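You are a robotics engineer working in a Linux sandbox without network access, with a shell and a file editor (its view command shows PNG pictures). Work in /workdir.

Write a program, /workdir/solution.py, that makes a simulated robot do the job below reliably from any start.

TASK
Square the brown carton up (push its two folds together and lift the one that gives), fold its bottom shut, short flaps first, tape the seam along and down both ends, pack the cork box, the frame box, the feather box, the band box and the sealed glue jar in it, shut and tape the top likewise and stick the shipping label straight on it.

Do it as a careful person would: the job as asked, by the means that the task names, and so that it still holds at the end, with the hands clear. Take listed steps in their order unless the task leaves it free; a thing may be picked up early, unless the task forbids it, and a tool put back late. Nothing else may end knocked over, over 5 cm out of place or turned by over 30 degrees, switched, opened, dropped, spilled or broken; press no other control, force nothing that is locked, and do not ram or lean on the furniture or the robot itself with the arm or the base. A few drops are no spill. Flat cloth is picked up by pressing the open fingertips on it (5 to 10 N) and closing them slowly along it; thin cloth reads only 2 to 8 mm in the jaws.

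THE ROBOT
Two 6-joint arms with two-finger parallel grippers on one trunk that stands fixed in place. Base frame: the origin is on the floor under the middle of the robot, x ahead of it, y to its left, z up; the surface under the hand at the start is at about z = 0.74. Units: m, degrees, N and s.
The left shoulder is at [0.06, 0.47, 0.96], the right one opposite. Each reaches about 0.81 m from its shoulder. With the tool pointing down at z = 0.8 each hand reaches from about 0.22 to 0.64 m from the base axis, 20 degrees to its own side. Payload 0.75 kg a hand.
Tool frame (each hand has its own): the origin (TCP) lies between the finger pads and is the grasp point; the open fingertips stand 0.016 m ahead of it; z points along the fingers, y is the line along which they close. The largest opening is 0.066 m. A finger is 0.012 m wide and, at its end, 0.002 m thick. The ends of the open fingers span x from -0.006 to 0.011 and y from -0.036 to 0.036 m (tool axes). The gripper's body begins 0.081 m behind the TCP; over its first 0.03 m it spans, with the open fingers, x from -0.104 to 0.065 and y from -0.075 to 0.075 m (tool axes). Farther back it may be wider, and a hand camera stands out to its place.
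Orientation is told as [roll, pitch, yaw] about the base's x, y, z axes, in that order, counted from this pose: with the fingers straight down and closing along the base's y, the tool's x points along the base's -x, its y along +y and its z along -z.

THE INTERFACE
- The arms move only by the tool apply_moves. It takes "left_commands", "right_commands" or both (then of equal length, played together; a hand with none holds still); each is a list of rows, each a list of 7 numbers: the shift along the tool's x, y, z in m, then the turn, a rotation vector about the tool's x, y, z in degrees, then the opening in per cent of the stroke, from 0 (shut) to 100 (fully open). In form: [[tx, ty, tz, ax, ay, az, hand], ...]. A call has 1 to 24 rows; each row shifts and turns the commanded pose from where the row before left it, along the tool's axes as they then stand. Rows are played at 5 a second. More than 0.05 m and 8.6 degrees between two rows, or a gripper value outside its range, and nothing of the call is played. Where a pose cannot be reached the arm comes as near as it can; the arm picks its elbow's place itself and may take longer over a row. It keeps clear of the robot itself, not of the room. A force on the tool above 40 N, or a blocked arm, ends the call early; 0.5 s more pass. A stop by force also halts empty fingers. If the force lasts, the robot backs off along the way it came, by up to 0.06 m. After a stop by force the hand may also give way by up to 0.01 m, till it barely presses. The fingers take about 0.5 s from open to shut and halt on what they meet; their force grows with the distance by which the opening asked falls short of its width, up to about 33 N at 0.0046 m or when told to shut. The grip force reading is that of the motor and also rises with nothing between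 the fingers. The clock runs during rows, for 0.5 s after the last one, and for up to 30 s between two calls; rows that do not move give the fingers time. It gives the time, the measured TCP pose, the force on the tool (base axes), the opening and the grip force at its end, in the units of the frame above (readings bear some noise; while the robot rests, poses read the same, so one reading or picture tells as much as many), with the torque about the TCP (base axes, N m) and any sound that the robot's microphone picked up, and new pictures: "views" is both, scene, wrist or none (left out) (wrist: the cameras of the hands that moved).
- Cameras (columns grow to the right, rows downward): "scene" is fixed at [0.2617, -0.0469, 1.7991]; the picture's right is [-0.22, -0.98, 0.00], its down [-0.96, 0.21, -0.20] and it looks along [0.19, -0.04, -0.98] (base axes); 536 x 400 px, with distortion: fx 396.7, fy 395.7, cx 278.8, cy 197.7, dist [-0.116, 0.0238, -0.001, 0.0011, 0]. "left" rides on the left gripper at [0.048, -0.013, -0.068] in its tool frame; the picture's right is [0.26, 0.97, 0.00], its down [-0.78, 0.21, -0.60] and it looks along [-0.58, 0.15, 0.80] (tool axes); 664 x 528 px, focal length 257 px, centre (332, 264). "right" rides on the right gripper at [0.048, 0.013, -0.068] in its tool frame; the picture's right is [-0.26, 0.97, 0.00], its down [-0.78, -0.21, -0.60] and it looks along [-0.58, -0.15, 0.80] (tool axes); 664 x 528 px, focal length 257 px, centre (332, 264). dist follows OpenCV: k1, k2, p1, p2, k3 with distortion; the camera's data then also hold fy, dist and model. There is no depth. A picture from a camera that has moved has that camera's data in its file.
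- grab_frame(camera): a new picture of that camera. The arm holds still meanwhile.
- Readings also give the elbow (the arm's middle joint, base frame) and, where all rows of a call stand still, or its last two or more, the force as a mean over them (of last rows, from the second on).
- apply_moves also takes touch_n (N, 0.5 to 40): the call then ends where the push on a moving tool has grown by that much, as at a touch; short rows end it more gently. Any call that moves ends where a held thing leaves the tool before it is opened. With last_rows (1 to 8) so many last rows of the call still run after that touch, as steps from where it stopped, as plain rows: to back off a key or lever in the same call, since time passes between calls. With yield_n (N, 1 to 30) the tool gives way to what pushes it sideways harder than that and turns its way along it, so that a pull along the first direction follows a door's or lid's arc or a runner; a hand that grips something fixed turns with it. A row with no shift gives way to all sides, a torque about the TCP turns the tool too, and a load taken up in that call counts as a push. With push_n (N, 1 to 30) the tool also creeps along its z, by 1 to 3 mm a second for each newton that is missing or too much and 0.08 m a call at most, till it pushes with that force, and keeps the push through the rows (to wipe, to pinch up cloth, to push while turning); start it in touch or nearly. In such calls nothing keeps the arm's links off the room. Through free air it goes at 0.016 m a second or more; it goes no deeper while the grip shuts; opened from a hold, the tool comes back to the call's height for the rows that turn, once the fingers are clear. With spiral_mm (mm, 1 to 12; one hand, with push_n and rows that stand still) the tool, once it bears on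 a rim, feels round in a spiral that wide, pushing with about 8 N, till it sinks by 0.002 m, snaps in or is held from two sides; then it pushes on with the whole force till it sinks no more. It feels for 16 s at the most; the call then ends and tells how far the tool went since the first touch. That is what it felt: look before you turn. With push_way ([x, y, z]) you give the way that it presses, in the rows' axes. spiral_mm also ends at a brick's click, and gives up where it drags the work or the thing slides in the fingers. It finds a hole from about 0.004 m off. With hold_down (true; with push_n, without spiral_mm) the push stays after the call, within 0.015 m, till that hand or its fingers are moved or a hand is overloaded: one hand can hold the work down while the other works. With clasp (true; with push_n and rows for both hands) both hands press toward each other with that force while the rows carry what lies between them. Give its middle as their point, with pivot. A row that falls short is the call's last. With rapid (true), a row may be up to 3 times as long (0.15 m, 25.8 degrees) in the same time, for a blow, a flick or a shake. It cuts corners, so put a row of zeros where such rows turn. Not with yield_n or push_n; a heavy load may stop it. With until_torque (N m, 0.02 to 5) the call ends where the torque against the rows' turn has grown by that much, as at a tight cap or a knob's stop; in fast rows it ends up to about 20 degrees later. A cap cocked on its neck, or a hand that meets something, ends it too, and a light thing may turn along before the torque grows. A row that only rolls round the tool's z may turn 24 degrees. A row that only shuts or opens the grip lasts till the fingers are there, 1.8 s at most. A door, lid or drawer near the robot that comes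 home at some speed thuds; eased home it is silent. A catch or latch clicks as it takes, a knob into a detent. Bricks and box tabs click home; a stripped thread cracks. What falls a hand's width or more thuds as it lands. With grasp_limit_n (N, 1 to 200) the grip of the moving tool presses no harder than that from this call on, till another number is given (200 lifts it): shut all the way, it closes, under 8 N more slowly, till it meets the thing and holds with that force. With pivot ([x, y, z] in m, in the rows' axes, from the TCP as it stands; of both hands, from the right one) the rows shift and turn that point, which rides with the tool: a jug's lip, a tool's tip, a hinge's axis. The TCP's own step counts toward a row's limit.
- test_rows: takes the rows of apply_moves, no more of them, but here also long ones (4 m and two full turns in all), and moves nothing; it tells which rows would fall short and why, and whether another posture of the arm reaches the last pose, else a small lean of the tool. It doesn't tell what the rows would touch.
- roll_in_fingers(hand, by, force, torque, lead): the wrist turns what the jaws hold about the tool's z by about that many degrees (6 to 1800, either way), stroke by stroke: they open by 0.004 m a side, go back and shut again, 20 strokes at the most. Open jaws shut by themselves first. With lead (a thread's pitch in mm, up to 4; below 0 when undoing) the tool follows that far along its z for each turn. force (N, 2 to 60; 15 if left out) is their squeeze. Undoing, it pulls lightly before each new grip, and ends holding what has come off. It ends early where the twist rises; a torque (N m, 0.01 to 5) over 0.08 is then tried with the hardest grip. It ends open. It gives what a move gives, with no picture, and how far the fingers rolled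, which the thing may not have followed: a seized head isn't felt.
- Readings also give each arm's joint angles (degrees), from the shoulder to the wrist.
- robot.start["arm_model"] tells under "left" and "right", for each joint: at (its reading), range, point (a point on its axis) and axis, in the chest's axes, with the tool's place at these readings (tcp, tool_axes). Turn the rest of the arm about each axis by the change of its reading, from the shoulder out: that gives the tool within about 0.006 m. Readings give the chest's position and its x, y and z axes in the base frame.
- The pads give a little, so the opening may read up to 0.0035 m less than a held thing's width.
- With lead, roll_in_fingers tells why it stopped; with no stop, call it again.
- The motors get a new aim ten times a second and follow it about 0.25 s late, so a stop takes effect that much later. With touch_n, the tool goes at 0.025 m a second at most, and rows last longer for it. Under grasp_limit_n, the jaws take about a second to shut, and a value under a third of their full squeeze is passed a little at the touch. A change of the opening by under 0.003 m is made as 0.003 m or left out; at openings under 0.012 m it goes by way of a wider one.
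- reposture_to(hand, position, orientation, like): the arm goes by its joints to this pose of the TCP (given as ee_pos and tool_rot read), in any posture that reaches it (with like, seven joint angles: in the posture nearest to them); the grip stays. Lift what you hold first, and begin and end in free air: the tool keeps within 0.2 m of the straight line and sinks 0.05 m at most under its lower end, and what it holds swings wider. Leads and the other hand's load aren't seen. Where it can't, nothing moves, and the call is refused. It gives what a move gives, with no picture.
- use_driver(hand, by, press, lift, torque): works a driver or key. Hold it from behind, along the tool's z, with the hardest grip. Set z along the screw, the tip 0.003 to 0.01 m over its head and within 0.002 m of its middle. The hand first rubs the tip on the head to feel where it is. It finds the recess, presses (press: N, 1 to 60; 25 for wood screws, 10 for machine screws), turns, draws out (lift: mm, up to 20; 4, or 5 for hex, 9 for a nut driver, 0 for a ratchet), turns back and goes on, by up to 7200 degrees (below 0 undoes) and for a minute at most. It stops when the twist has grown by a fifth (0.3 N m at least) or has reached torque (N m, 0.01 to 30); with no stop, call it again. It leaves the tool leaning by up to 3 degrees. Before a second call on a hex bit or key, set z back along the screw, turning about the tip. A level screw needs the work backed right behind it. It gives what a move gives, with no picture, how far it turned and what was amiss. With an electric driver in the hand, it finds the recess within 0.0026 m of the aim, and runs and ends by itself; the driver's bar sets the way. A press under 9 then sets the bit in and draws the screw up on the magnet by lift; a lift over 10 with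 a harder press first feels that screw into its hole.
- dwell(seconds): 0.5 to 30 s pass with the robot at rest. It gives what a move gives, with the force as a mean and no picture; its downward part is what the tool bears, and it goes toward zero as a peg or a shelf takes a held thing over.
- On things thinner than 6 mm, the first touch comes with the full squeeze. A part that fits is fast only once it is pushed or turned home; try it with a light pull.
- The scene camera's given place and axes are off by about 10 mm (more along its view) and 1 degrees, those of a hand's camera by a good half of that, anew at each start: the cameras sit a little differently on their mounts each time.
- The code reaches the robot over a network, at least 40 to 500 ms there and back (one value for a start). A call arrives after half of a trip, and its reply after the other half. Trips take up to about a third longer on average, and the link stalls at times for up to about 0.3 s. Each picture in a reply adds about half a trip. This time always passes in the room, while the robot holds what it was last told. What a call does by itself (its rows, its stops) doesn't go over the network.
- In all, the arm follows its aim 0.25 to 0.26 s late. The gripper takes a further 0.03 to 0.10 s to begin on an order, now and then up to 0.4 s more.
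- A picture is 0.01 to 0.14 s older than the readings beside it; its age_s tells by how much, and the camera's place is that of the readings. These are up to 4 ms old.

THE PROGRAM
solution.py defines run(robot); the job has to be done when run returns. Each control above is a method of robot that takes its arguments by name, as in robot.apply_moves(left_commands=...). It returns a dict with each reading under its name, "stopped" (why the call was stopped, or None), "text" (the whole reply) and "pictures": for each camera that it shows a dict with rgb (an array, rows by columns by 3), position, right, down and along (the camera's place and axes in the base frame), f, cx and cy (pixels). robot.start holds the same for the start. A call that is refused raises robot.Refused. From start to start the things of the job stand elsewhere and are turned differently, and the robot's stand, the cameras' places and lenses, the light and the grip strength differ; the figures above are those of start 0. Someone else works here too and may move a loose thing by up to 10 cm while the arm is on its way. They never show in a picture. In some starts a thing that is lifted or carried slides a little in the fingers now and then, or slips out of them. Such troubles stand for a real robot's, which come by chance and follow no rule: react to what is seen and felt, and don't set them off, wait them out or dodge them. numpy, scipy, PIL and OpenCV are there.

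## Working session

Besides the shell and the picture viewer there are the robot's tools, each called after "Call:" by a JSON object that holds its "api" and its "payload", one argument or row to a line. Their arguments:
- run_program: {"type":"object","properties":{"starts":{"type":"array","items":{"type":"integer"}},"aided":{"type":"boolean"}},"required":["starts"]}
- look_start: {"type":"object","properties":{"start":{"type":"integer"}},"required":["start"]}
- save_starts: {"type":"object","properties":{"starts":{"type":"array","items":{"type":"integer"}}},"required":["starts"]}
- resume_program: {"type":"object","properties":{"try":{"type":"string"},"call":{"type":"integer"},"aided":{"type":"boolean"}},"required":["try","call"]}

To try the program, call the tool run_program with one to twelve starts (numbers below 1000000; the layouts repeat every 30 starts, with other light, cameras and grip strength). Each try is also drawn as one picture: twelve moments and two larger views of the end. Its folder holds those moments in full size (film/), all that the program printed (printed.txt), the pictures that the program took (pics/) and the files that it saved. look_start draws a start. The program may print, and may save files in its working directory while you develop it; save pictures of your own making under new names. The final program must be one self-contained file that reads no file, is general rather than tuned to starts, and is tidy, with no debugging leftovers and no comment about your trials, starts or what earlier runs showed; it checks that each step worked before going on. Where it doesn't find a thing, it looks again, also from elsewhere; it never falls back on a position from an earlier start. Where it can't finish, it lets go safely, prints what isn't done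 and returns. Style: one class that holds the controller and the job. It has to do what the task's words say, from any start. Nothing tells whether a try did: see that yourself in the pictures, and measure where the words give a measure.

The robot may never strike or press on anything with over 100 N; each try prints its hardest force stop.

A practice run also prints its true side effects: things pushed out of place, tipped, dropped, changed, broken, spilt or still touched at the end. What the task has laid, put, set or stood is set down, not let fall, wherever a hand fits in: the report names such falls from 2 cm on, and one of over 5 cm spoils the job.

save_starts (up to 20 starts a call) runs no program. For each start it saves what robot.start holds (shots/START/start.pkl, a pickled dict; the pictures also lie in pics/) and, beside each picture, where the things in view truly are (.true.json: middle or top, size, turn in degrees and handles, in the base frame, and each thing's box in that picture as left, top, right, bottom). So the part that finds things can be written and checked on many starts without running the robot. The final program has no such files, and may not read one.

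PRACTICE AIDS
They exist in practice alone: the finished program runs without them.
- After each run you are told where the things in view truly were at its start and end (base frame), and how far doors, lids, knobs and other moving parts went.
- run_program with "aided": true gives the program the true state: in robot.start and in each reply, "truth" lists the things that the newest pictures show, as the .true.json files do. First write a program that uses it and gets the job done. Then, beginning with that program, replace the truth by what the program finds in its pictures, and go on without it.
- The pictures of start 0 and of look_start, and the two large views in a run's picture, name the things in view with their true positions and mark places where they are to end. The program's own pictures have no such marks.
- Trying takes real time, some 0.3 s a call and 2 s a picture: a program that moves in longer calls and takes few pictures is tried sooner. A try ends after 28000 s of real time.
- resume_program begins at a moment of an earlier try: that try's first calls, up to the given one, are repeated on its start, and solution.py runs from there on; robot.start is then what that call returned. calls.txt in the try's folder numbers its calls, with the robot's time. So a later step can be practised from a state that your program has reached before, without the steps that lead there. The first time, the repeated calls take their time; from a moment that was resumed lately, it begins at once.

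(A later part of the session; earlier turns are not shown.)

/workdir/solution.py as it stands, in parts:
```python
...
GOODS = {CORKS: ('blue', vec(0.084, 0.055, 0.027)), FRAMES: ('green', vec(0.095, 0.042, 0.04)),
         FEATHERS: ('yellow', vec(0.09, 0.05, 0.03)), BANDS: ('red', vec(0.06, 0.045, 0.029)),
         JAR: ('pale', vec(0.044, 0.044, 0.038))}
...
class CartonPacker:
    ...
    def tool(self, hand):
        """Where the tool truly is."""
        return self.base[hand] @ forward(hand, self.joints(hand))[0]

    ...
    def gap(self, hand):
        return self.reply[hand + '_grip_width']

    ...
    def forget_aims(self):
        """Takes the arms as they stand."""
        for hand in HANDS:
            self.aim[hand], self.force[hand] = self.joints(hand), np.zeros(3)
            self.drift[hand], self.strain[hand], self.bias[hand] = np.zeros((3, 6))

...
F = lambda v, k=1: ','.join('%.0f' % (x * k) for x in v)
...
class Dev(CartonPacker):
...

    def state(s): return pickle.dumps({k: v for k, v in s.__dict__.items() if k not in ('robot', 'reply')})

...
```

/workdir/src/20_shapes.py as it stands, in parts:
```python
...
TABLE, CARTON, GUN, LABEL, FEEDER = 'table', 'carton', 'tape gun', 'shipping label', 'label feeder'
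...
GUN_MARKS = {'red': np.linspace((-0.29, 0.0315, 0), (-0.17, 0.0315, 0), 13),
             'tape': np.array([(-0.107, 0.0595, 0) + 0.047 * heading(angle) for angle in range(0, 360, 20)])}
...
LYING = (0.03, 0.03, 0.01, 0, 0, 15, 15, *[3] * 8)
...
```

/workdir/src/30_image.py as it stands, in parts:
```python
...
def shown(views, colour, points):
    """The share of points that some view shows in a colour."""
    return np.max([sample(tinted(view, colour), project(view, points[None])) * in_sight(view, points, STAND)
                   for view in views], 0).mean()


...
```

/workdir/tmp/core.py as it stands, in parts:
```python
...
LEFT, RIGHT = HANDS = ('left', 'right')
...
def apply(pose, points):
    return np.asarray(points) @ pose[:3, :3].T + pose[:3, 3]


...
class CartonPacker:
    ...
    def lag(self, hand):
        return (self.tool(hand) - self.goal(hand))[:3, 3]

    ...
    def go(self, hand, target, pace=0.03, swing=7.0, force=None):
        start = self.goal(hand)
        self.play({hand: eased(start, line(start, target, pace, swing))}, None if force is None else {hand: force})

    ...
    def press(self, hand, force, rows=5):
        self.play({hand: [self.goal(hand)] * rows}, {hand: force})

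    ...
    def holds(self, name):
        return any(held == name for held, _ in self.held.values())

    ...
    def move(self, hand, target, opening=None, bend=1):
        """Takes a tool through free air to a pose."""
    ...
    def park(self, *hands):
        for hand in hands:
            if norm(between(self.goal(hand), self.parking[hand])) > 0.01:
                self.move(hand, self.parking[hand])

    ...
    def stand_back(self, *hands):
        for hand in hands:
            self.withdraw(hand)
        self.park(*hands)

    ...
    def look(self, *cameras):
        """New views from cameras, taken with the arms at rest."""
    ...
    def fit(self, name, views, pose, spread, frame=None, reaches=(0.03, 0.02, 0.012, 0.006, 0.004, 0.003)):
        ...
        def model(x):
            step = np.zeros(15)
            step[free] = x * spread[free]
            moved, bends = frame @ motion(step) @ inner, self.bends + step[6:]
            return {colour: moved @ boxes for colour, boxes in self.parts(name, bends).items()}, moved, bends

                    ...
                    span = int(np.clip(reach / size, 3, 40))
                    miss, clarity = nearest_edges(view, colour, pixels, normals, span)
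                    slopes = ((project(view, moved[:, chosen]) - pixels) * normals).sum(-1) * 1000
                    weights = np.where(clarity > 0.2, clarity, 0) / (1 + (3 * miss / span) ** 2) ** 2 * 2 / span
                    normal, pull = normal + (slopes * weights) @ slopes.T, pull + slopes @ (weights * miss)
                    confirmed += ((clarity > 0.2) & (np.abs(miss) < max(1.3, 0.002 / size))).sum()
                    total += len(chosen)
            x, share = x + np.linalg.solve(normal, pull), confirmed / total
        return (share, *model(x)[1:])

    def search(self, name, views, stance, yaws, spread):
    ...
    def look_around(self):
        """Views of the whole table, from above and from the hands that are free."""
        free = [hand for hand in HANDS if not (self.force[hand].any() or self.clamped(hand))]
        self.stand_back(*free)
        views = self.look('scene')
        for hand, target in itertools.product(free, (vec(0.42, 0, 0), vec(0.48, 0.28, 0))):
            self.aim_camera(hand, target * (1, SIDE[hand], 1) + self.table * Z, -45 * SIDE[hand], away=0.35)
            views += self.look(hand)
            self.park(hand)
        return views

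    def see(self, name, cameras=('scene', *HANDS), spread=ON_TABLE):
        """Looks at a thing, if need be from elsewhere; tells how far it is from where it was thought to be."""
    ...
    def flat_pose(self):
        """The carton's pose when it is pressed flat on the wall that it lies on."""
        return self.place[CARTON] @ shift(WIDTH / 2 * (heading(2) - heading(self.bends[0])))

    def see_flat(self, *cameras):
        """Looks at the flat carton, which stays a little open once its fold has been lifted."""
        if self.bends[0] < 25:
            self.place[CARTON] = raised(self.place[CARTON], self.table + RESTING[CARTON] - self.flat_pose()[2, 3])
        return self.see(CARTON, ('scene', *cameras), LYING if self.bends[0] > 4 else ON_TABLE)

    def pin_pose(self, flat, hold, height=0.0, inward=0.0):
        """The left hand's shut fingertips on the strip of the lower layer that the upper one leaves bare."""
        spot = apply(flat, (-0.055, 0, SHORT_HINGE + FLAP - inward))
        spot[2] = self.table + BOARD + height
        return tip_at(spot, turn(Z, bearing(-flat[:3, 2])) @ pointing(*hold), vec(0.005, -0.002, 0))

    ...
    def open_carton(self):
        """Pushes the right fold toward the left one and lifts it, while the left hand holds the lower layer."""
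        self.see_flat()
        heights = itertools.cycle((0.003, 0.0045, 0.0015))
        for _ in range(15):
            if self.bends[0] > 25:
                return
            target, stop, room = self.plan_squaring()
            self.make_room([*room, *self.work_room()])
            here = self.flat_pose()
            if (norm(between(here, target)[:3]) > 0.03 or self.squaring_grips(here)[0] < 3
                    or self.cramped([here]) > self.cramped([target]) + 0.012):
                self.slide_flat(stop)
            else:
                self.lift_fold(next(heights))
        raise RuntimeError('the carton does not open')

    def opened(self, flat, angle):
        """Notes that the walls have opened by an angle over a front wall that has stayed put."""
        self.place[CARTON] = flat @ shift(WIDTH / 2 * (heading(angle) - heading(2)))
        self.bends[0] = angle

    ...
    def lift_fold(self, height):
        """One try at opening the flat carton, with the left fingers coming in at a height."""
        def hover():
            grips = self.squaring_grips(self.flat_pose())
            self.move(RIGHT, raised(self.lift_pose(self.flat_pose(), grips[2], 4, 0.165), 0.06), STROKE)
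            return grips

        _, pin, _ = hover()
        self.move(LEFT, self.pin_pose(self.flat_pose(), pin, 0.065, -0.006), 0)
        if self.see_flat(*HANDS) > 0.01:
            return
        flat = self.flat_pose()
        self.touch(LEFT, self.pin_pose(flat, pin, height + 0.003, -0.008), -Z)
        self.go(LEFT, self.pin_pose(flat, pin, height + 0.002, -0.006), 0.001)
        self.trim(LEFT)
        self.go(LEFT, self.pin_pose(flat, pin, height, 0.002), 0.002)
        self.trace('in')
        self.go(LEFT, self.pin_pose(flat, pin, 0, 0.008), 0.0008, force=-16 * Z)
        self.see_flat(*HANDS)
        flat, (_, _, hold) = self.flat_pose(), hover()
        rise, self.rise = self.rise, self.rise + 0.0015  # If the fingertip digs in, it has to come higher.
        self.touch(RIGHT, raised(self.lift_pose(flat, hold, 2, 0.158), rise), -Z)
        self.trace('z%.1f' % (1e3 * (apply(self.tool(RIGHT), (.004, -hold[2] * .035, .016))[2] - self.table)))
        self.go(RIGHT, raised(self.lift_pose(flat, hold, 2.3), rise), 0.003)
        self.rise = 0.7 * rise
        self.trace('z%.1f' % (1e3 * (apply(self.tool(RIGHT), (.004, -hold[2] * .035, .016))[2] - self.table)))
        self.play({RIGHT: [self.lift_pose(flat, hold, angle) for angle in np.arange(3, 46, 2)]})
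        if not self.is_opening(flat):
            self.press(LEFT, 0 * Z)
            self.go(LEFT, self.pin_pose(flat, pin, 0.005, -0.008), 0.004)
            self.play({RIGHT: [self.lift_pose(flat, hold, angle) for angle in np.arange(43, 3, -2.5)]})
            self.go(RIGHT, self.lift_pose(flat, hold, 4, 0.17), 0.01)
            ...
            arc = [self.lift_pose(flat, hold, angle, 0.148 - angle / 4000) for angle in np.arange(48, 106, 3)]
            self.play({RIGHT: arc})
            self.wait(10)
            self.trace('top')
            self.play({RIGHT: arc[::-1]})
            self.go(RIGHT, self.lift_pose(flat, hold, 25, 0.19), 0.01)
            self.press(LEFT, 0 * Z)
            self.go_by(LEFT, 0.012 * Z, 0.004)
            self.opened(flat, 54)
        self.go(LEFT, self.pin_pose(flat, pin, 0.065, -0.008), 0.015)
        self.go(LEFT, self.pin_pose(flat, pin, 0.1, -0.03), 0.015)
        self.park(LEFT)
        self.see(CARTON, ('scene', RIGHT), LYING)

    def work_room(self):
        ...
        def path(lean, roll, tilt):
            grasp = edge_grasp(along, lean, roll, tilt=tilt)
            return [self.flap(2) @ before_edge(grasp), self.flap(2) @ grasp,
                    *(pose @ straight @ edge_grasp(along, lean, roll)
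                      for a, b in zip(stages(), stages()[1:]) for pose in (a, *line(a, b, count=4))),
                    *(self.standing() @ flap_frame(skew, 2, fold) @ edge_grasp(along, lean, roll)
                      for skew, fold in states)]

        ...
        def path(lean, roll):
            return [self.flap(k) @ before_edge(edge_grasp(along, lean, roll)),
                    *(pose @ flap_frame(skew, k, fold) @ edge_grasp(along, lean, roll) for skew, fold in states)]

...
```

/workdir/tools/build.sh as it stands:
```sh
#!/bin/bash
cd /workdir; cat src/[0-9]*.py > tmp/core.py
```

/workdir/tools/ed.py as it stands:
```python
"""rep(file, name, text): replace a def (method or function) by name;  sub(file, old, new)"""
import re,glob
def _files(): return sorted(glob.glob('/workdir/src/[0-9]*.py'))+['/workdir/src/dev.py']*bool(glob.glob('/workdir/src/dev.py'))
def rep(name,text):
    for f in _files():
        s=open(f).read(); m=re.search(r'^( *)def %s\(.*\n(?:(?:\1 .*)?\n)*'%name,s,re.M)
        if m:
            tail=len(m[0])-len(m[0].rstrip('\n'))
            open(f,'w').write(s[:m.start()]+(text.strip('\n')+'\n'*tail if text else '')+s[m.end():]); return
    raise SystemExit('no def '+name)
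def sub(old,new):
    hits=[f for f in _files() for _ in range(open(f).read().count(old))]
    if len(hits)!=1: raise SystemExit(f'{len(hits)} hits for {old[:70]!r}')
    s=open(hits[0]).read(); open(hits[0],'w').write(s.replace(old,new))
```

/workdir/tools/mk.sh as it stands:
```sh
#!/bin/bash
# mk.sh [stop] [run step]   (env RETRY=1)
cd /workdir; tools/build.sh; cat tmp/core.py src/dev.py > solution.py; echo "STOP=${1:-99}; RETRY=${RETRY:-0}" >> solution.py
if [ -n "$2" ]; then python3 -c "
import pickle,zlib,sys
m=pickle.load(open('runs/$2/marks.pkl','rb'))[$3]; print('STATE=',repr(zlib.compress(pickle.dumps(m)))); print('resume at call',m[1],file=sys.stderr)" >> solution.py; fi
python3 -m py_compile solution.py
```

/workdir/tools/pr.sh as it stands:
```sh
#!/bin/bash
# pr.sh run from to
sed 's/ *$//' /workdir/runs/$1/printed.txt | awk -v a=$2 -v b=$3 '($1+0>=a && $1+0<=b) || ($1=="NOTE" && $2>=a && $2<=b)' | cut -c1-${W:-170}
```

```bash
cd /workdir && cat > tmp/e1.py <<'E'
import sys; sys.path.insert(0,'tools')
from ed import *
sub('''        return (share, *model(x)[1:])
''','''        _, pose, bends = model(x)
        if name == GUN and not self.holds(GUN):
            least = min(shown(views, colour, apply(pose, marks)) for colour, marks in GUN_MARKS.items())
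            share *= min(0.55 + 2 * least, 1)
        return share, pose, bends
''')
sub('''        self.stand_back(*free)
        views = self.look('scene')
''','''        self.stand_back(*free)
        views = self.look('scene', *free)
''')
sub('''        heights = itertools.cycle((0.003, 0.0045, 0.0015))
''','''        height = 0.0025
''')
sub('''                self.lift_fold(next(heights))
''','''                height = np.clip(height + self.lift_fold(height), 0, 0.006)
''')
sub('''        """One try at opening the flat carton, with the left fingers coming in at a height."""
''','''        """One try at opening the flat carton, the left fingers coming in at a height; tells what that lacked."""
''')
sub('''            return grips

        _, pin, _ = hover()
        self.move(LEFT, self.pin_pose(self.flat_pose(), pin, 0.065, -0.006), 0)
        if self.see_flat(*HANDS) > 0.01:
            return
''','''            return grips

        def unpin():
            self.go(LEFT, self.pin_pose(flat, pin, 0.065, -0.008), 0.015)
            self.go(LEFT, self.pin_pose(flat, pin, 0.1, -0.03), 0.015)
            self.park(LEFT)

        _, pin, _ = hover()
        self.move(LEFT, self.pin_pose(self.flat_pose(), pin, 0.065, -0.006), 0)
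        if self.see_flat(*HANDS) > 0.01:
            return 0
''')
sub('''force=-16 * Z)
        self.see_flat(*HANDS)
''','''force=-16 * Z)
        self.see_flat(*HANDS)
        if self.lag(LEFT)[2] > 0.003:  # The fingers are on the upper layer.
            self.press(LEFT, 0 * Z)
            unpin()
            return -0.0015
''')
sub('''            self.opened(flat, 54)
        self.go(LEFT, self.pin_pose(flat, pin, 0.065, -0.008), 0.015)
        self.go(LEFT, self.pin_pose(flat, pin, 0.1, -0.03), 0.015)
        self.park(LEFT)
        self.see(CARTON, ('scene', RIGHT), LYING)
''','''            self.opened(flat, 54)
        unpin()
        self.see(CARTON, ('scene', RIGHT), LYING)
        return 0.001
''')
E
python3 tmp/e1.py; tools/pr.sh 121_start37 70 125
```

```text
  74 see carto sh0.92 x1 d12 at 498,-131,750/-81 nz-0 err 1,-0,-1/-0.0 sq 2(2)
  80 see carto sh0.86 x1 d1 at 498,-131,750/-81 nz-0 err 1,-0,-0/-0.3 sq 2(2)
  86 in at 502,-132,750/-81 nz-0 err -3,1,-0/-0.3 sq 2(2)  l e0,-1,3 F-5,11,5 r e-2,-0,-1 F1,-0,2
  88 see carto sh0.85 x1 d5 at 503,-132,750/-81 nz0 err 0,-1,-1/-0.1 sq 2(2)
  92 z5.0 at 503,-132,750/-81 nz0 err 0,-1,-1/-0.2 sq 2(2)  l e-5,-3,4 F-4,-3,20 r e3,0,2 F-4,-1,3
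  93 z3.1 at 503,-132,750/-81 nz0 err 0,-1,-1/-0.1 sq 2(2)  l e-5,-2,0 F-4,0,19 r e4,-7,0 F4,-6,2
  95 lift 0.30 0.92 at 504,-128,750/-80 nz0 err -4,14,47/-0.8 sq 2(42)  l e-4,-1,-2 F-1,-1,16 r e0,-1,1 F6,-0,-3
  104 see carto sh0.87 x1 d9 at 499,-133,750/-82 nz0 err 0,-0,0/-0.1 sq 2(3)
  110 see carto sh0.86 x1 d0 at 499,-133,750/-82 nz-0 err 0,-0,0/-0.2 sq 2(3)
  116 in at 502,-132,750/-84 nz-0 err -2,-1,0/1.9 sq 2(3)  l e-0,1,-1 F-4,10,4 r e-2,-1,-0 F1,-0,2
  118 see carto sh0.90 x1 d5 at 502,-132,750/-84 nz-0 err 0,-0,0/-0.0 sq 2(3)
  122 z4.5 at 502,-132,750/-84 nz-0 err 0,-0,0/-0.0 sq 2(3)  l e-5,1,-2 F-6,11,21 r e3,0,2 F-3,-1,3
  123 z4.0 at 503,-132,750/-84 nz-0 err -0,-1,0/-0.2 sq 2(3)  l e-4,1,-2 F-6,11,20 r e7,-7,1 F-0,-8,4
  125 lift 0.82 0.43 at 501,-112,797/-84 nz-0 err -1,-1,-1/-0.4 sq 42(42)  l e-4,2,-2 F-6,10,21 r e5,-6,2 F-1,-7,-0
```

```bash
cd /workdir && cat > tmp/e1.py <<'E'
import sys; sys.path.insert(0,'tools')
from ed import *
sub("if self.lag(LEFT)[2] > 0.003:  #","if height > 0 and self.lag(LEFT)[2] > 0.0025:  #")
sub('''    def state(s):''','''    plan = {}

    def send(s, rows, **k):
        for h, (name, _) in list(s.held.items()):
            kind = 'gun' if name == GUN else 'good' if name in GOODS else name
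            if kind in globals().get('DROP', '') and h in rows[0] and len(rows) > 6 and {'travel', 'take_gun'} & {f.name for f in traceback.extract_stack()}:
                rng = np.random.default_rng(int(abs(s.offset[LEFT][0]) * 1e6) + s.robot.n)
                s.plan[kind] = s.plan.get(kind, rng.integers(3 if name == GUN else 6)) - 1
                if s.plan[kind] == -1:
                    n = rng.integers(3, len(rows)); super().send(rows[:n]); s.opening[h] = s.gap(h) + .012; super().send([rows[n]] * 2); s.opening[h] = 0; super().send([rows[n]] * 5)
                    print('  DROP', s.robot.n, name, n, len(rows), F(s.tool(h)[:3, 3], 1e3)); s.forget_aims(); raise RuntimeError('dropped ' + name)
        super().send(rows, **k)

    def state(s):''')
E
python3 tmp/e1.py; sed -i 's/RETRY=${RETRY:-0}"/RETRY=${RETRY:-0}; DROP='"'"'${DROP}'"'"'"/' tools/mk.sh; DROP=gun RETRY=1 tools/mk.sh 5; tail -1 solution.py
```

```text
STOP=5; RETRY=1; DROP='gun'
```

Call:
{"api": "run_program", "payload": {
  "starts": [311,317,330,331,332,333,334,335],
  "aided": true
}}

```text
start 311: the program ran to its end; ended at 747 s after 287 calls; force stops 0; side effects: none; picture: runs/125_start311/film.png
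truly, at the start (base frame, m): brown carton middle [0.418, -0.068, 0.742], turned -90.0 degrees; cork box middle [0.434, 0.119, 0.753], turned -174.0 degrees; brown carton inside top [0.373, -0.068, 0.818], turned -90.0 degrees; frame box middle [0.458, 0.207, 0.76], turned 165.0 degrees; feather box middle [0.346, 0.287, 0.755], turned -107.0 degrees; band box middle [0.479, 0.324, 0.754], turned -73.0 degrees; sealed glue jar middle [0.613, 0.325, 0.759], turned 22.0 degrees; shipping label middle [0.621, 0.2, 0.815], turned -74.0 degrees; brown carton left bottom flap middle [0.333, -0.038, 0.748], turned to 0.0 degrees (shut 90.0, open 0.0); brown carton front bottom flap middle [0.329, -0.068, 0.742], turned to 0.0 degrees (shut 90.0, open 0.0); brown carton left wall middle [0.418, -0.038, 0.748], turned to 2.0 degrees (shut 90.0, open 0.0); brown carton back bottom flap middle [0.329, -0.218, 0.751], turned to 0.0 degrees (shut 90.0, open 0.0); brown carton back wall middle [0.418, -0.218, 0.751], turned to 178.0 degrees (shut 90.0, open 0.0); label feeder middle [0.646, 0.207, 0.777], turned -74.0 degrees; brown carton left top flap middle [0.503, -0.038, 0.748], turned to 0.0 degrees (shut 90.0, open 0.0); brown carton front top flap middle [0.507, -0.068, 0.742], turned to 0.0 degrees (shut 90.0, open 0.0)
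truly, at the end (base frame, m): brown carton middle [0.447, -0.07, 0.866], turned 144.0 degrees; cork box middle [0.434, 0.119, 0.753], turned -174.0 degrees; brown carton inside top [0.402, -0.132, 0.911], turned 144.0 degrees; frame box middle [0.458, 0.207, 0.76], turned 165.0 degrees; feather box middle [0.346, 0.287, 0.755], turned -107.0 degrees; band box middle [0.479, 0.324, 0.754], turned -73.0 degrees; sealed glue jar middle [0.613, 0.325, 0.759], turned 22.0 degrees; shipping label middle [0.621, 0.2, 0.815], turned -74.0 degrees; brown carton left bottom flap middle [0.456, -0.17, 0.911], turned to 92.9 degrees (shut 90.0, open 0.0); brown carton right bottom flap middle [0.343, -0.091, 0.913], turned to 90.8 degrees (shut 90.0, open 0.0); brown carton left wall middle [0.486, -0.194, 0.866], turned to 87.7 degrees (shut 90.0, open 0.0); brown carton right wall middle [0.313, -0.068, 0.866], turned to 87.7 degrees (shut 90.0, open 0.0); brown carton back bottom flap middle [0.374, -0.16, 0.917], turned to 90.3 degrees (shut 90.0, open 0.0); brown carton front bottom flap middle [0.424, -0.101, 0.917], turned to 90.4 degrees (shut 90.0, open 0.0); brown carton back wall middle [0.352, -0.191, 0.866], turned to 92.3 degrees (shut 90.0, open 0.0); red tape gun middle [0.549, -0.299, 0.769], turned 64.0 degrees
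truly, parts that move: brown carton left bottom flap turns from 90 (shut) to 0 (open) degrees: 0 at the start, 0 to 154.5 on the way, 92.9 at the end; brown carton front bottom flap turns from 90 (shut) to 0 (open) degrees: 0 at the start, -28.1 to 90.4 on the way, 90.4 at the end; brown carton left wall turns from 90 (shut) to 0 (open) degrees: 2 at the start, 2 to 135 on the way, 87.7 at the end; brown carton back bottom flap turns from 90 (shut) to 0 (open) degrees: 0 at the start, -26.8 to 90.3 on the way, 90.3 at the end; brown carton back wall turns from 90 (shut) to 0 (open) degrees: 178 at the start, 45 to 178 on the way, 92.3 at the end; brown carton left top flap turns from 90 (shut) to 0 (open) degrees: 0 at the start, 0 to 0 on the way, 0 at the end; brown carton front top flap turns from 90 (shut) to 0 (open) degrees: 0 at the start, 0 to 2.8 on the way, 1.6 at the end; brown carton back top flap turns from 90 (shut) to 0 (open) degrees: 0 at the start, 0 to 6 on the way, 1 at the end

start 317: the program ran to its end; ended at 703 s after 278 calls; force stops 0; side effects: none; picture: runs/125_start317/film.png
truly, at the start (base frame, m): brown carton middle [0.461, -0.116, 0.742], turned -70.0 degrees; cork box middle [0.434, 0.066, 0.753], turned 18.0 degrees; brown carton inside top [0.419, -0.131, 0.819], turned -70.0 degrees; frame box middle [0.502, 0.197, 0.76], turned -180.0 degrees; feather box middle [0.39, 0.246, 0.755], turned 103.0 degrees; band box middle [0.501, 0.303, 0.754], turned -159.0 degrees; sealed glue jar middle [0.559, 0.069, 0.759], turned 98.0 degrees; shipping label middle [0.616, 0.181, 0.815], turned -80.0 degrees; label feeder middle [0.641, 0.186, 0.777], turned -80.0 degrees; brown carton left bottom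 flap middle [0.37, -0.117, 0.748], turned to 0.0 degrees (shut 90.0, open 0.0); brown carton front bottom flap middle [0.377, -0.147, 0.742], turned to -0.0 degrees (shut 90.0, open 0.0); brown carton left wall middle [0.45, -0.087, 0.748], turned to 2.0 degrees (shut 90.0, open 0.0); brown carton left top flap middle [0.53, -0.058, 0.748], turned to 0.0 degrees (shut 90.0, open 0.0); brown carton front top flap middle [0.544, -0.085, 0.742], turned to -0.0 degrees (shut 90.0, open 0.0); brown carton back bottom flap middle [0.429, -0.287, 0.751], turned to 0.0 degrees (shut 90.0, open 0.0); brown carton back wall middle [0.513, -0.256, 0.751], turned to 178.0 degrees (shut 90.0, open 0.0)
truly, at the end (base frame, m): brown carton middle [0.436, -0.081, 0.866], turned 143.0 degrees; cork box middle [0.434, 0.066, 0.753], turned 18.0 degrees; brown carton inside top [0.39, -0.142, 0.911], turned 143.0 degrees; frame box middle [0.502, 0.197, 0.76], turned -180.0 degrees; feather box middle [0.39, 0.246, 0.755], turned 103.0 degrees; band box middle [0.501, 0.303, 0.754], turned -159.0 degrees; sealed glue jar middle [0.559, 0.069, 0.759], turned 98.0 degrees; shipping label middle [0.616, 0.181, 0.815], turned -80.0 degrees; brown carton left bottom flap middle [0.444, -0.181, 0.911], turned to 93.2 degrees (shut 90.0, open 0.0); brown carton right bottom flap middle [0.332, -0.101, 0.913], turned to 91.0 degrees (shut 90.0, open 0.0); brown carton left wall middle [0.474, -0.205, 0.866], turned to 87.9 degrees (shut 90.0, open 0.0); brown carton right wall middle [0.302, -0.077, 0.866], turned to 87.9 degrees (shut 90.0, open 0.0); brown carton back bottom flap middle [0.363, -0.17, 0.917], turned to 90.3 degrees (shut 90.0, open 0.0); brown carton back wall middle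 [0.34, -0.201, 0.866], turned to 92.1 degrees (shut 90.0, open 0.0); brown carton front bottom flap middle [0.413, -0.111, 0.917], turned to 90.4 degrees (shut 90.0, open 0.0); brown carton left top flap middle [0.474, -0.205, 0.782], turned to 0.0 degrees (shut 90.0, open 0.0)
truly, parts that move: brown carton left bottom flap turns from 90 (shut) to 0 (open) degrees: 0 at the start, 0 to 154.1 on the way, 93.2 at the end; brown carton front bottom flap turns from 90 (shut) to 0 (open) degrees: -0 at the start, -24.9 to 90.5 on the way, 90.4 at the end; brown carton left wall turns from 90 (shut) to 0 (open) degrees: 2 at the start, 2 to 135 on the way, 87.9 at the end; brown carton left top flap turns from 90 (shut) to 0 (open) degrees: 0 at the start, 0 to 0 on the way, 0 at the end; brown carton front top flap turns from 90 (shut) to 0 (open) degrees: -0 at the start, -0 to 2.9 on the way, 1.4 at the end; brown carton back bottom flap turns from 90 (shut) to 0 (open) degrees: 0 at the start, -28.3 to 90.4 on the way, 90.3 at the end; brown carton back wall turns from 90 (shut) to 0 (open) degrees: 178 at the start, 45 to 178 on the way, 92.1 at the end; brown carton back top flap turns from 90 (shut) to 0 (open) degrees: 0 at the start, -0.1 to 4.3 on the way, 1.3 at the end

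start 330: the program ran to its end; ended at 909 s after 347 calls; force stops 0; side effects: none; picture: runs/125_start330/film.png
truly, at the start (base frame, m): brown carton middle [0.39, -0.174, 0.742], turned -68.0 degrees; cork box middle [0.325, 0.031, 0.753], turned 174.0 degrees; brown carton inside top [0.348, -0.191, 0.818], turned -68.0 degrees; frame box middle [0.448, 0.032, 0.76], turned 171.0 degrees; feather box middle [0.336, 0.216, 0.755], turned 150.0 degrees; band box middle [0.481, 0.24, 0.754], turned 179.0 degrees; sealed glue jar middle [0.467, 0.149, 0.759], turned -27.0 degrees; shipping label middle [0.568, 0.126, 0.815], turned -110.0 degrees; brown carton left bottom flap middle [0.3, -0.178, 0.748], turned to 0.0 degrees (shut 90.0, open 0.0); brown carton left wall middle [0.378, -0.146, 0.748], turned to 2.0 degrees (shut 90.0, open 0.0); brown carton front bottom flap middle [0.307, -0.207, 0.742], turned to 0.0 degrees (shut 90.0, open 0.0); brown carton back bottom flap middle [0.363, -0.346, 0.751], turned to 0.0 degrees (shut 90.0, open 0.0); brown carton back wall middle [0.446, -0.313, 0.751], turned to 178.0 degrees (shut 90.0, open 0.0); brown carton left top flap middle [0.457, -0.114, 0.748], turned to 0.0 degrees (shut 90.0, open 0.0); brown carton front top flap middle [0.472, -0.141, 0.742], turned to 0.0 degrees (shut 90.0, open 0.0); brown carton back top flap middle [0.528, -0.28, 0.751], turned to 0.0 degrees (shut 90.0, open 0.0)
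truly, at the end (base frame, m): brown carton middle [0.438, -0.072, 0.866], turned 141.0 degrees; cork box middle [0.327, 0.123, 0.753], turned -30.0 degrees; brown carton inside top [0.39, -0.131, 0.911], turned 141.0 degrees; frame box middle [0.448, 0.032, 0.76], turned 171.0 degrees; feather box middle [0.336, 0.216, 0.755], turned 150.0 degrees; band box middle [0.481, 0.24, 0.754], turned 179.0 degrees; sealed glue jar middle [0.467, 0.149, 0.759], turned -27.0 degrees; shipping label middle [0.568, 0.126, 0.815], turned -110.0 degrees; glued skirt middle [0.355, -0.758, 0.781], turned 90.0 degrees; glued skirt middle [0.445, -0.758, 0.781], turned 90.0 degrees; red tape gun middle [0.523, -0.652, 0.768], turned 132.0 degrees; glued skirt middle [0.4, -0.842, 0.781], turned 90.0 degrees; glued skirt middle [0.535, -0.758, 0.781], turned 90.0 degrees; glued skirt middle [0.49, -0.842, 0.781], turned 90.0 degrees; blank cork middle [0.335, -0.934, 0.757], turned -90.0 degrees
truly, parts that move: brown carton left bottom flap turns from 90 (shut) to 0 (open) degrees: 0 at the start, 0 to 154.2 on the way, 92.7 at the end; brown carton left wall turns from 90 (shut) to 0 (open) degrees: 2 at the start, 2 to 135 on the way, 88.9 at the end; brown carton front bottom flap turns from 90 (shut) to 0 (open) degrees: 0 at the start, -27 to 90.5 on the way, 53.4 at the end; brown carton back bottom flap turns from 90 (shut) to 0 (open) degrees: 0 at the start, -26.2 to 90.4 on the way, 53.3 at the end; brown carton back wall turns from 90 (shut) to 0 (open) degrees: 178 at the start, 45 to 178 on the way, 91.1 at the end; brown carton left top flap turns from 90 (shut) to 0 (open) degrees: 0 at the start, -1.3 to 0 on the way, -1.3 at the end; brown carton front top flap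 turns from 90 (shut) to 0 (open) degrees: 0 at the start, -0.2 to 3.5 on the way, 1.4 at the end; brown carton back top flap turns from 90 (shut) to 0 (open) degrees: 0 at the start, 0 to 4.6 on the way, 1.9 at the end

start 331: the program ran to its end; ended at 1124 s after 427 calls; force stops 0; side effects: none; picture: runs/125_start331/film.png
truly, at the start (base frame, m): brown carton middle [0.366, -0.122, 0.742], turned -66.0 degrees; cork box middle [0.325, 0.057, 0.753], turned 11.0 degrees; brown carton inside top [0.326, -0.14, 0.819], turned -66.0 degrees; frame box middle [0.497, -0.009, 0.76], turned -84.0 degrees; feather box middle [0.337, 0.171, 0.755], turned -24.0 degrees; band box middle [0.548, 0.165, 0.754], turned 45.0 degrees; sealed glue jar middle [0.578, 0.259, 0.759], turned 69.0 degrees; shipping label middle [0.594, -0.06, 0.815], turned -71.0 degrees; brown carton left wall middle [0.354, -0.094, 0.748], turned to 2.0 degrees (shut 90.0, open 0.0); brown carton left bottom flap middle [0.277, -0.129, 0.748], turned to 0.0 degrees (shut 90.0, open 0.0); brown carton front bottom flap middle [0.285, -0.158, 0.742], turned to -0.0 degrees (shut 90.0, open 0.0); brown carton left top flap middle [0.432, -0.06, 0.748], turned to 0.0 degrees (shut 90.0, open 0.0); brown carton front top flap middle [0.448, -0.086, 0.742], turned to -0.0 degrees (shut 90.0, open 0.0); brown carton back wall middle [0.427, -0.259, 0.751], turned to 178.0 degrees (shut 90.0, open 0.0); brown carton back bottom flap middle [0.346, -0.295, 0.751], turned to 0.0 degrees (shut 90.0, open 0.0); brown carton back top flap middle [0.508, -0.223, 0.751], turned to 0.0 degrees (shut 90.0, open 0.0)
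truly, at the end (base frame, m): brown carton middle [0.445, -0.071, 0.866], turned 143.0 degrees; cork box middle [0.428, 0.123, 0.753], turned 60.0 degrees; brown carton inside top [0.399, -0.132, 0.911], turned 143.0 degrees; frame box middle [0.408, 0.241, 0.76], turned 1.0 degrees; feather box middle [0.337, 0.171, 0.755], turned -24.0 degrees; band box middle [0.548, 0.165, 0.754], turned 45.0 degrees; sealed glue jar middle [0.578, 0.259, 0.759], turned 69.0 degrees; shipping label middle [0.594, -0.06, 0.815], turned -71.0 degrees; glued skirt middle [0.355, -0.758, 0.781], turned 90.0 degrees; glued skirt middle [0.445, -0.758, 0.781], turned 90.0 degrees; glued skirt middle [0.4, -0.842, 0.781], turned 90.0 degrees; glued skirt middle [0.535, -0.758, 0.781], turned 90.0 degrees; glued skirt middle [0.49, -0.842, 0.781], turned 90.0 degrees; blank cork middle [0.335, -0.934, 0.757], turned -90.0 degrees; brown carton back wall middle [0.35, -0.191, 0.866], turned to 91.7 degrees (shut 90.0, open 0.0); brown carton back bottom flap middle [0.368, -0.167, 0.94], turned to 53.3 degrees (shut 90.0, open 0.0)
truly, parts that move: brown carton left wall turns from 90 (shut) to 0 (open) degrees: 2 at the start, 2 to 135 on the way, 88.3 at the end; brown carton left bottom flap turns from 90 (shut) to 0 (open) degrees: 0 at the start, 0 to 154.8 on the way, 89.6 at the end; brown carton front bottom flap turns from 90 (shut) to 0 (open) degrees: -0 at the start, -27.4 to 90.3 on the way, 53.3 at the end; brown carton left top flap turns from 90 (shut) to 0 (open) degrees: 0 at the start, 0 to 0.1 on the way, 0.1 at the end; brown carton front top flap turns from 90 (shut) to 0 (open) degrees: -0 at the start, -0 to 2.8 on the way, 1 at the end; brown carton back wall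 turns from 90 (shut) to 0 (open) degrees: 178 at the start, 45 to 178 on the way, 91.7 at the end; brown carton back bottom flap turns from 90 (shut) to 0 (open) degrees: 0 at the start, -27.5 to 90.3 on the way, 53.3 at the end; brown carton back top flap turns from 90 (shut) to 0 (open) degrees: 0 at the start, -0.1 to 4 on the way, 1.5 at the end

start 332: the program ran to its end; ended at 1008 s after 361 calls; force stops 0; side effects: none; picture: runs/125_start332/film.png
truly, at the start (base frame, m): brown carton middle [0.426, -0.225, 0.742], turned -80.0 degrees; cork box middle [0.315, -0.019, 0.753], turned 105.0 degrees; brown carton inside top [0.382, -0.233, 0.819], turned -80.0 degrees; frame box middle [0.448, 0.025, 0.76], turned -137.0 degrees; feather box middle [0.309, 0.167, 0.755], turned 13.0 degrees; band box middle [0.439, 0.147, 0.754], turned 162.0 degrees; sealed glue jar middle [0.653, 0.133, 0.759], turned 17.0 degrees; shipping label middle [0.591, -0.012, 0.815], turned -72.0 degrees; brown carton left bottom flap middle [0.337, -0.211, 0.748], turned to 0.0 degrees (shut 90.0, open 0.0); brown carton front bottom flap middle [0.339, -0.241, 0.742], turned to -0.0 degrees (shut 90.0, open 0.0); brown carton left wall middle [0.42, -0.196, 0.748], turned to 2.0 degrees (shut 90.0, open 0.0); label feeder middle [0.616, -0.004, 0.777], turned -72.0 degrees; brown carton left top flap middle [0.504, -0.18, 0.748], turned to 0.0 degrees (shut 90.0, open 0.0); brown carton back bottom flap middle [0.366, -0.389, 0.751], turned to 0.0 degrees (shut 90.0, open 0.0); brown carton front top flap middle [0.513, -0.209, 0.742], turned to -0.0 degrees (shut 90.0, open 0.0); brown carton back wall middle [0.453, -0.373, 0.751], turned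 to 178.0 degrees (shut 90.0, open 0.0)
truly, at the end (base frame, m): brown carton middle [0.447, -0.07, 0.866], turned 141.0 degrees; cork box middle [0.507, 0.221, 0.753], turned -180.0 degrees; brown carton inside top [0.399, -0.13, 0.911], turned 141.0 degrees; frame box middle [0.386, 0.079, 0.76], turned -30.0 degrees; feather box middle [0.309, 0.167, 0.755], turned 13.0 degrees; band box middle [0.439, 0.147, 0.754], turned 162.0 degrees; sealed glue jar middle [0.653, 0.133, 0.759], turned 17.0 degrees; shipping label middle [0.591, -0.012, 0.815], turned -72.0 degrees; brown carton left bottom flap middle [0.451, -0.171, 0.912], turned to 92.2 degrees (shut 90.0, open 0.0); brown carton right bottom flap middle [0.343, -0.086, 0.913], turned to 90.8 degrees (shut 90.0, open 0.0); brown carton left wall middle [0.48, -0.196, 0.866], turned to 88.1 degrees (shut 90.0, open 0.0); brown carton right wall middle [0.314, -0.062, 0.866], turned to 88.1 degrees (shut 90.0, open 0.0); brown carton back bottom flap middle [0.371, -0.157, 0.917], turned to 90.3 degrees (shut 90.0, open 0.0); brown carton front bottom flap middle [0.423, -0.1, 0.917], turned to 90.4 degrees (shut 90.0, open 0.0); brown carton back wall middle [0.347, -0.187, 0.866], turned to 91.9 degrees (shut 90.0, open 0.0); brown carton left top flap middle [0.48, -0.196, 0.782], turned to -0.3 degrees (shut 90.0, open 0.0)
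truly, parts that move: brown carton left bottom flap turns from 90 (shut) to 0 (open) degrees: 0 at the start, -1.1 to 152.8 on the way, 92.2 at the end; brown carton front bottom flap turns from 90 (shut) to 0 (open) degrees: -0 at the start, -27 to 90.4 on the way, 90.4 at the end; brown carton left wall turns from 90 (shut) to 0 (open) degrees: 2 at the start, 2 to 135 on the way, 88.1 at the end; brown carton left top flap turns from 90 (shut) to 0 (open) degrees: 0 at the start, -0.3 to 0 on the way, -0.3 at the end; brown carton back bottom flap turns from 90 (shut) to 0 (open) degrees: 0 at the start, -25.7 to 90.4 on the way, 90.3 at the end; brown carton front top flap turns from 90 (shut) to 0 (open) degrees: -0 at the start, -0 to 3.5 on the way, 1.4 at the end; brown carton back wall turns from 90 (shut) to 0 (open) degrees: 178 at the start, 45 to 178 on the way, 91.9 at the end; brown carton back top flap turns from 90 (shut) to 0 (open) degrees: 0 at the start, -0.7 to 4 on the way, 0.4 at the end

start 333: the program ran to its end; ended at 1527 s after 505 calls; force stops 0; side effects: none; picture: runs/125_start333/film.png
truly, at the start (base frame, m): cork box middle [0.4, 0.059, 0.753], turned -168.0 degrees; brown carton inside top [0.419, -0.211, 0.818], turned -75.0 degrees; frame box middle [0.593, 0.196, 0.76], turned -116.0 degrees; feather box middle [0.351, 0.213, 0.755], turned -25.0 degrees; band box middle [0.468, 0.176, 0.754], turned 70.0 degrees; sealed glue jar middle [0.51, 0.015, 0.759], turned -130.0 degrees; shipping label middle [0.595, 0.045, 0.815], turned -85.0 degrees; brown carton left bottom flap middle [0.372, -0.192, 0.748], turned to 0.0 degrees (shut 90.0, open 0.0); brown carton front bottom flap middle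 [0.377, -0.222, 0.742], turned to 0.0 degrees (shut 90.0, open 0.0); brown carton left wall middle [0.454, -0.17, 0.748], turned to 2.0 degrees (shut 90.0, open 0.0); brown carton back bottom flap middle [0.417, -0.367, 0.751], turned to 0.0 degrees (shut 90.0, open 0.0); brown carton back wall middle [0.502, -0.343, 0.751], turned to 178.0 degrees (shut 90.0, open 0.0); brown carton left top flap middle [0.536, -0.147, 0.748], turned to 0.0 degrees (shut 90.0, open 0.0); brown carton front top flap middle [0.548, -0.175, 0.742], turned to 0.0 degrees (shut 90.0, open 0.0); brown carton back top flap middle [0.588, -0.32, 0.751], turned to 0.0 degrees (shut 90.0, open 0.0); red tape gun middle [0.489, -0.567, 0.769], turned 2.0 degrees
truly, at the end (base frame, m): brown carton middle [0.441, -0.071, 0.866], turned 144.0 degrees; cork box middle [0.375, 0.1, 0.753], turned -30.0 degrees; brown carton inside top [0.396, -0.133, 0.911], turned 144.0 degrees; frame box middle [0.593, 0.196, 0.76], turned -116.0 degrees; feather box middle [0.351, 0.213, 0.755], turned -25.0 degrees; band box middle [0.468, 0.176, 0.754], turned 70.0 degrees; sealed glue jar middle [0.276, 0.157, 0.759], turned -47.0 degrees; shipping label middle [0.595, 0.045, 0.815], turned -85.0 degrees; red tape gun middle [0.389, -0.586, 0.767], turned 78.0 degrees; glued skirt middle [0.355, -0.758, 0.781], turned 90.0 degrees; glued skirt middle [0.445, -0.758, 0.781], turned 90.0 degrees; glued skirt middle [0.4, -0.842, 0.781], turned 90.0 degrees; glued skirt middle [0.535, -0.758, 0.781], turned 90.0 degrees; blank cork middle [0.335, -0.934, 0.757], turned -90.0 degrees
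truly, parts that move: brown carton left bottom flap turns from 90 (shut) to 0 (open) degrees: 0 at the start, 0 to 155.6 on the way, 93.3 at the end; brown carton front bottom flap turns from 90 (shut) to 0 (open) degrees: 0 at the start, -26.4 to 90.4 on the way, 53.3 at the end; brown carton left wall turns from 90 (shut) to 0 (open) degrees: 2 at the start, 2 to 135 on the way, 87.6 at the end; brown carton back bottom flap turns from 90 (shut) to 0 (open) degrees: 0 at the start, -26.5 to 90.4 on the way, 53.3 at the end; brown carton back wall turns from 90 (shut) to 0 (open) degrees: 178 at the start, 45 to 178 on the way, 92.4 at the end; brown carton left top flap turns from 90 (shut) to 0 (open) degrees: 0 at the start, -0.3 to 0 on the way, -0.3 at the end; brown carton front top flap turns from 90 (shut) to 0 (open) degrees: 0 at the start, -0.2 to 3.7 on the way, 1.3 at the end; brown carton back top flap turns from 90 (shut) to 0 (open) degrees: 0 at the start, 0 to 4.1 on the way, 1.7 at the end

start 334: the program ran to its end; ended at 1114 s after 368 calls; force stops 0; side effects: order gun on the floor; picture: runs/125_start334/film.png
truly, at the start (base frame, m): brown carton middle [0.507, -0.167, 0.742], turned -82.0 degrees; cork box middle [0.429, 0.009, 0.753], turned -23.0 degrees; brown carton inside top [0.463, -0.173, 0.819], turned -82.0 degrees; frame box middle [0.488, 0.123, 0.76], turned 100.0 degrees; feather box middle [0.372, 0.248, 0.755], turned -13.0 degrees; band box middle [0.343, 0.168, 0.754], turned 171.0 degrees; sealed glue jar middle [0.486, 0.215, 0.759], turned -90.0 degrees; shipping label middle [0.656, 0.084, 0.815], turned -69.0 degrees; brown carton left bottom flap middle [0.419, -0.149, 0.748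], turned to 0.0 degrees (shut 90.0, open 0.0); brown carton front bottom flap middle [0.419, -0.179, 0.742], turned to -0.0 degrees (shut 90.0, open 0.0); brown carton left wall middle [0.503, -0.137, 0.748], turned to 2.0 degrees (shut 90.0, open 0.0); brown carton back bottom flap middle [0.439, -0.328, 0.751], turned to 0.0 degrees (shut 90.0, open 0.0); brown carton left top flap middle [0.587, -0.126, 0.748], turned to 0.0 degrees (shut 90.0, open 0.0); brown carton back wall middle [0.527, -0.316, 0.751], turned to 178.0 degrees (shut 90.0, open 0.0); brown carton front top flap middle [0.595, -0.155, 0.742], turned to -0.0 degrees (shut 90.0, open 0.0); label feeder middle [0.68, 0.094, 0.777], turned -69.0 degrees
truly, at the end (base frame, m): brown carton middle [0.446, -0.067, 0.866], turned 142.0 degrees; cork box middle [0.413, 0.08, 0.753], turned -60.0 degrees; brown carton inside top [0.399, -0.128, 0.911], turned 142.0 degrees; frame box middle [0.488, 0.123, 0.76], turned 100.0 degrees; feather box middle [0.372, 0.248, 0.755], turned -13.0 degrees; band box middle [0.343, 0.168, 0.754], turned 171.0 degrees; sealed glue jar middle [0.486, 0.215, 0.759], turned -90.0 degrees; shipping label middle [0.656, 0.084, 0.815], turned -69.0 degrees; glued skirt middle [0.405, -0.758, 0.781], turned 90.0 degrees; glued skirt middle [0.495, -0.758, 0.781], turned 90.0 degrees; glued skirt middle [0.45, -0.842, 0.781], turned 90.0 degrees; glued skirt middle [0.585, -0.758, 0.781], turned 90.0 degrees; glued skirt middle [0.54, -0.842, 0.781], turned 90.0 degrees; blank cork middle [0.385, -0.934, 0.757], turned -90.0 degrees
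truly, parts that move: brown carton left bottom flap turns from 90 (shut) to 0 (open) degrees: 0 at the start, 0 to 153.3 on the way, 94.1 at the end; brown carton front bottom flap turns from 90 (shut) to 0 (open) degrees: -0 at the start, -25.7 to 90.6 on the way, 90.6 at the end; brown carton left wall turns from 90 (shut) to 0 (open) degrees: 2 at the start, 2 to 135 on the way, 90.2 at the end; brown carton back bottom flap turns from 90 (shut) to 0 (open) degrees: 0 at the start, -28 to 90.6 on the way, 90.5 at the end; brown carton left top flap turns from 90 (shut) to 0 (open) degrees: 0 at the start, 0 to 0 on the way, 0 at the end; brown carton back wall turns from 90 (shut) to 0 (open) degrees: 178 at the start, 45 to 178 on the way, 89.8 at the end; brown carton front top flap turns from 90 (shut) to 0 (open) degrees: -0 at the start, -0.2 to 3.5 on the way, 1.9 at the end; brown carton back top flap turns from 90 (shut) to 0 (open) degrees: 0 at the start, -0.3 to 4.5 on the way, 0.4 at the end

start 335: the program ran to its end; ended at 770 s after 291 calls; force stops 0; side effects: none; picture: runs/125_start335/film.png
truly, at the start (base frame, m): brown carton middle [0.445, -0.159, 0.742], turned -56.0 degrees; cork box middle [0.38, 0.075, 0.753], turned -28.0 degrees; brown carton inside top [0.408, -0.184, 0.819], turned -56.0 degrees; frame box middle [0.529, 0.122, 0.76], turned -176.0 degrees; feather box middle [0.35, 0.284, 0.755], turned -42.0 degrees; band box middle [0.549, 0.318, 0.754], turned -173.0 degrees; sealed glue jar middle [0.449, 0.304, 0.759], turned -24.0 degrees; shipping label middle [0.649, 0.206, 0.815], turned -103.0 degrees; brown carton left bottom flap middle [0.358, -0.182, 0.748], turned to 0.0 degrees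 (shut 90.0, open 0.0); brown carton left wall middle [0.428, -0.134, 0.748], turned to 2.0 degrees (shut 90.0, open 0.0); brown carton front bottom flap middle [0.372, -0.209, 0.742], turned to -0.0 degrees (shut 90.0, open 0.0); brown carton left top flap middle [0.499, -0.087, 0.748], turned to 0.0 degrees (shut 90.0, open 0.0); brown carton front top flap middle [0.519, -0.11, 0.742], turned to -0.0 degrees (shut 90.0, open 0.0); brown carton back bottom flap middle [0.455, -0.333, 0.751], turned to 0.0 degrees (shut 90.0, open 0.0); brown carton back wall middle [0.529, -0.284, 0.751], turned to 178.0 degrees (shut 90.0, open 0.0); brown carton back top flap middle [0.603, -0.234, 0.751], turned to 0.0 degrees (shut 90.0, open 0.0)
truly, at the end (base frame, m): brown carton middle [0.45, -0.063, 0.866], turned 141.0 degrees; cork box middle [0.38, 0.075, 0.753], turned -28.0 degrees; brown carton inside top [0.401, -0.123, 0.911], turned 141.0 degrees; frame box middle [0.529, 0.122, 0.76], turned -176.0 degrees; feather box middle [0.35, 0.284, 0.755], turned -42.0 degrees; band box middle [0.549, 0.318, 0.754], turned -173.0 degrees; sealed glue jar middle [0.449, 0.304, 0.759], turned -24.0 degrees; shipping label middle [0.649, 0.206, 0.815], turned -103.0 degrees; brown carton left bottom flap middle [0.453, -0.163, 0.911], turned to 93.9 degrees (shut 90.0, open 0.0); brown carton right bottom flap middle [0.345, -0.079, 0.912], turned to 91.4 degrees (shut 90.0, open 0.0); brown carton right wall middle [0.316, -0.054, 0.866], turned to 87.6 degrees (shut 90.0, open 0.0); brown carton left wall middle [0.482, -0.188, 0.866], turned to 87.6 degrees (shut 90.0, open 0.0); brown carton back bottom flap middle [0.372, -0.149, 0.917], turned to 90.3 degrees (shut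 90.0, open 0.0); brown carton front bottom flap middle [0.426, -0.093, 0.917], turned to 90.4 degrees (shut 90.0, open 0.0); brown carton back wall middle [0.348, -0.179, 0.866], turned to 92.4 degrees (shut 90.0, open 0.0); brown carton right top flap middle [0.316, -0.053, 0.782], turned to -0.0 degrees (shut 90.0, open 0.0)
truly, parts that move: brown carton left bottom flap turns from 90 (shut) to 0 (open) degrees: 0 at the start, 0 to 155.5 on the way, 93.9 at the end; brown carton left wall turns from 90 (shut) to 0 (open) degrees: 2 at the start, 2 to 135 on the way, 87.6 at the end; brown carton front bottom flap turns from 90 (shut) to 0 (open) degrees: -0 at the start, -26.1 to 90.5 on the way, 90.4 at the end; brown carton left top flap turns from 90 (shut) to 0 (open) degrees: 0 at the start, 0 to 0 on the way, 0 at the end; brown carton front top flap turns from 90 (shut) to 0 (open) degrees: -0 at the start, -0 to 1.7 on the way, 0.7 at the end; brown carton back bottom flap turns from 90 (shut) to 0 (open) degrees: 0 at the start, -27.3 to 90.4 on the way, 90.3 at the end; brown carton back wall turns from 90 (shut) to 0 (open) degrees: 178 at the start, 45 to 178 on the way, 92.4 at the end; brown carton back top flap turns from 90 (shut) to 0 (open) degrees: 0 at the start, 0 to 4.4 on the way, 0.7 at the end
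```

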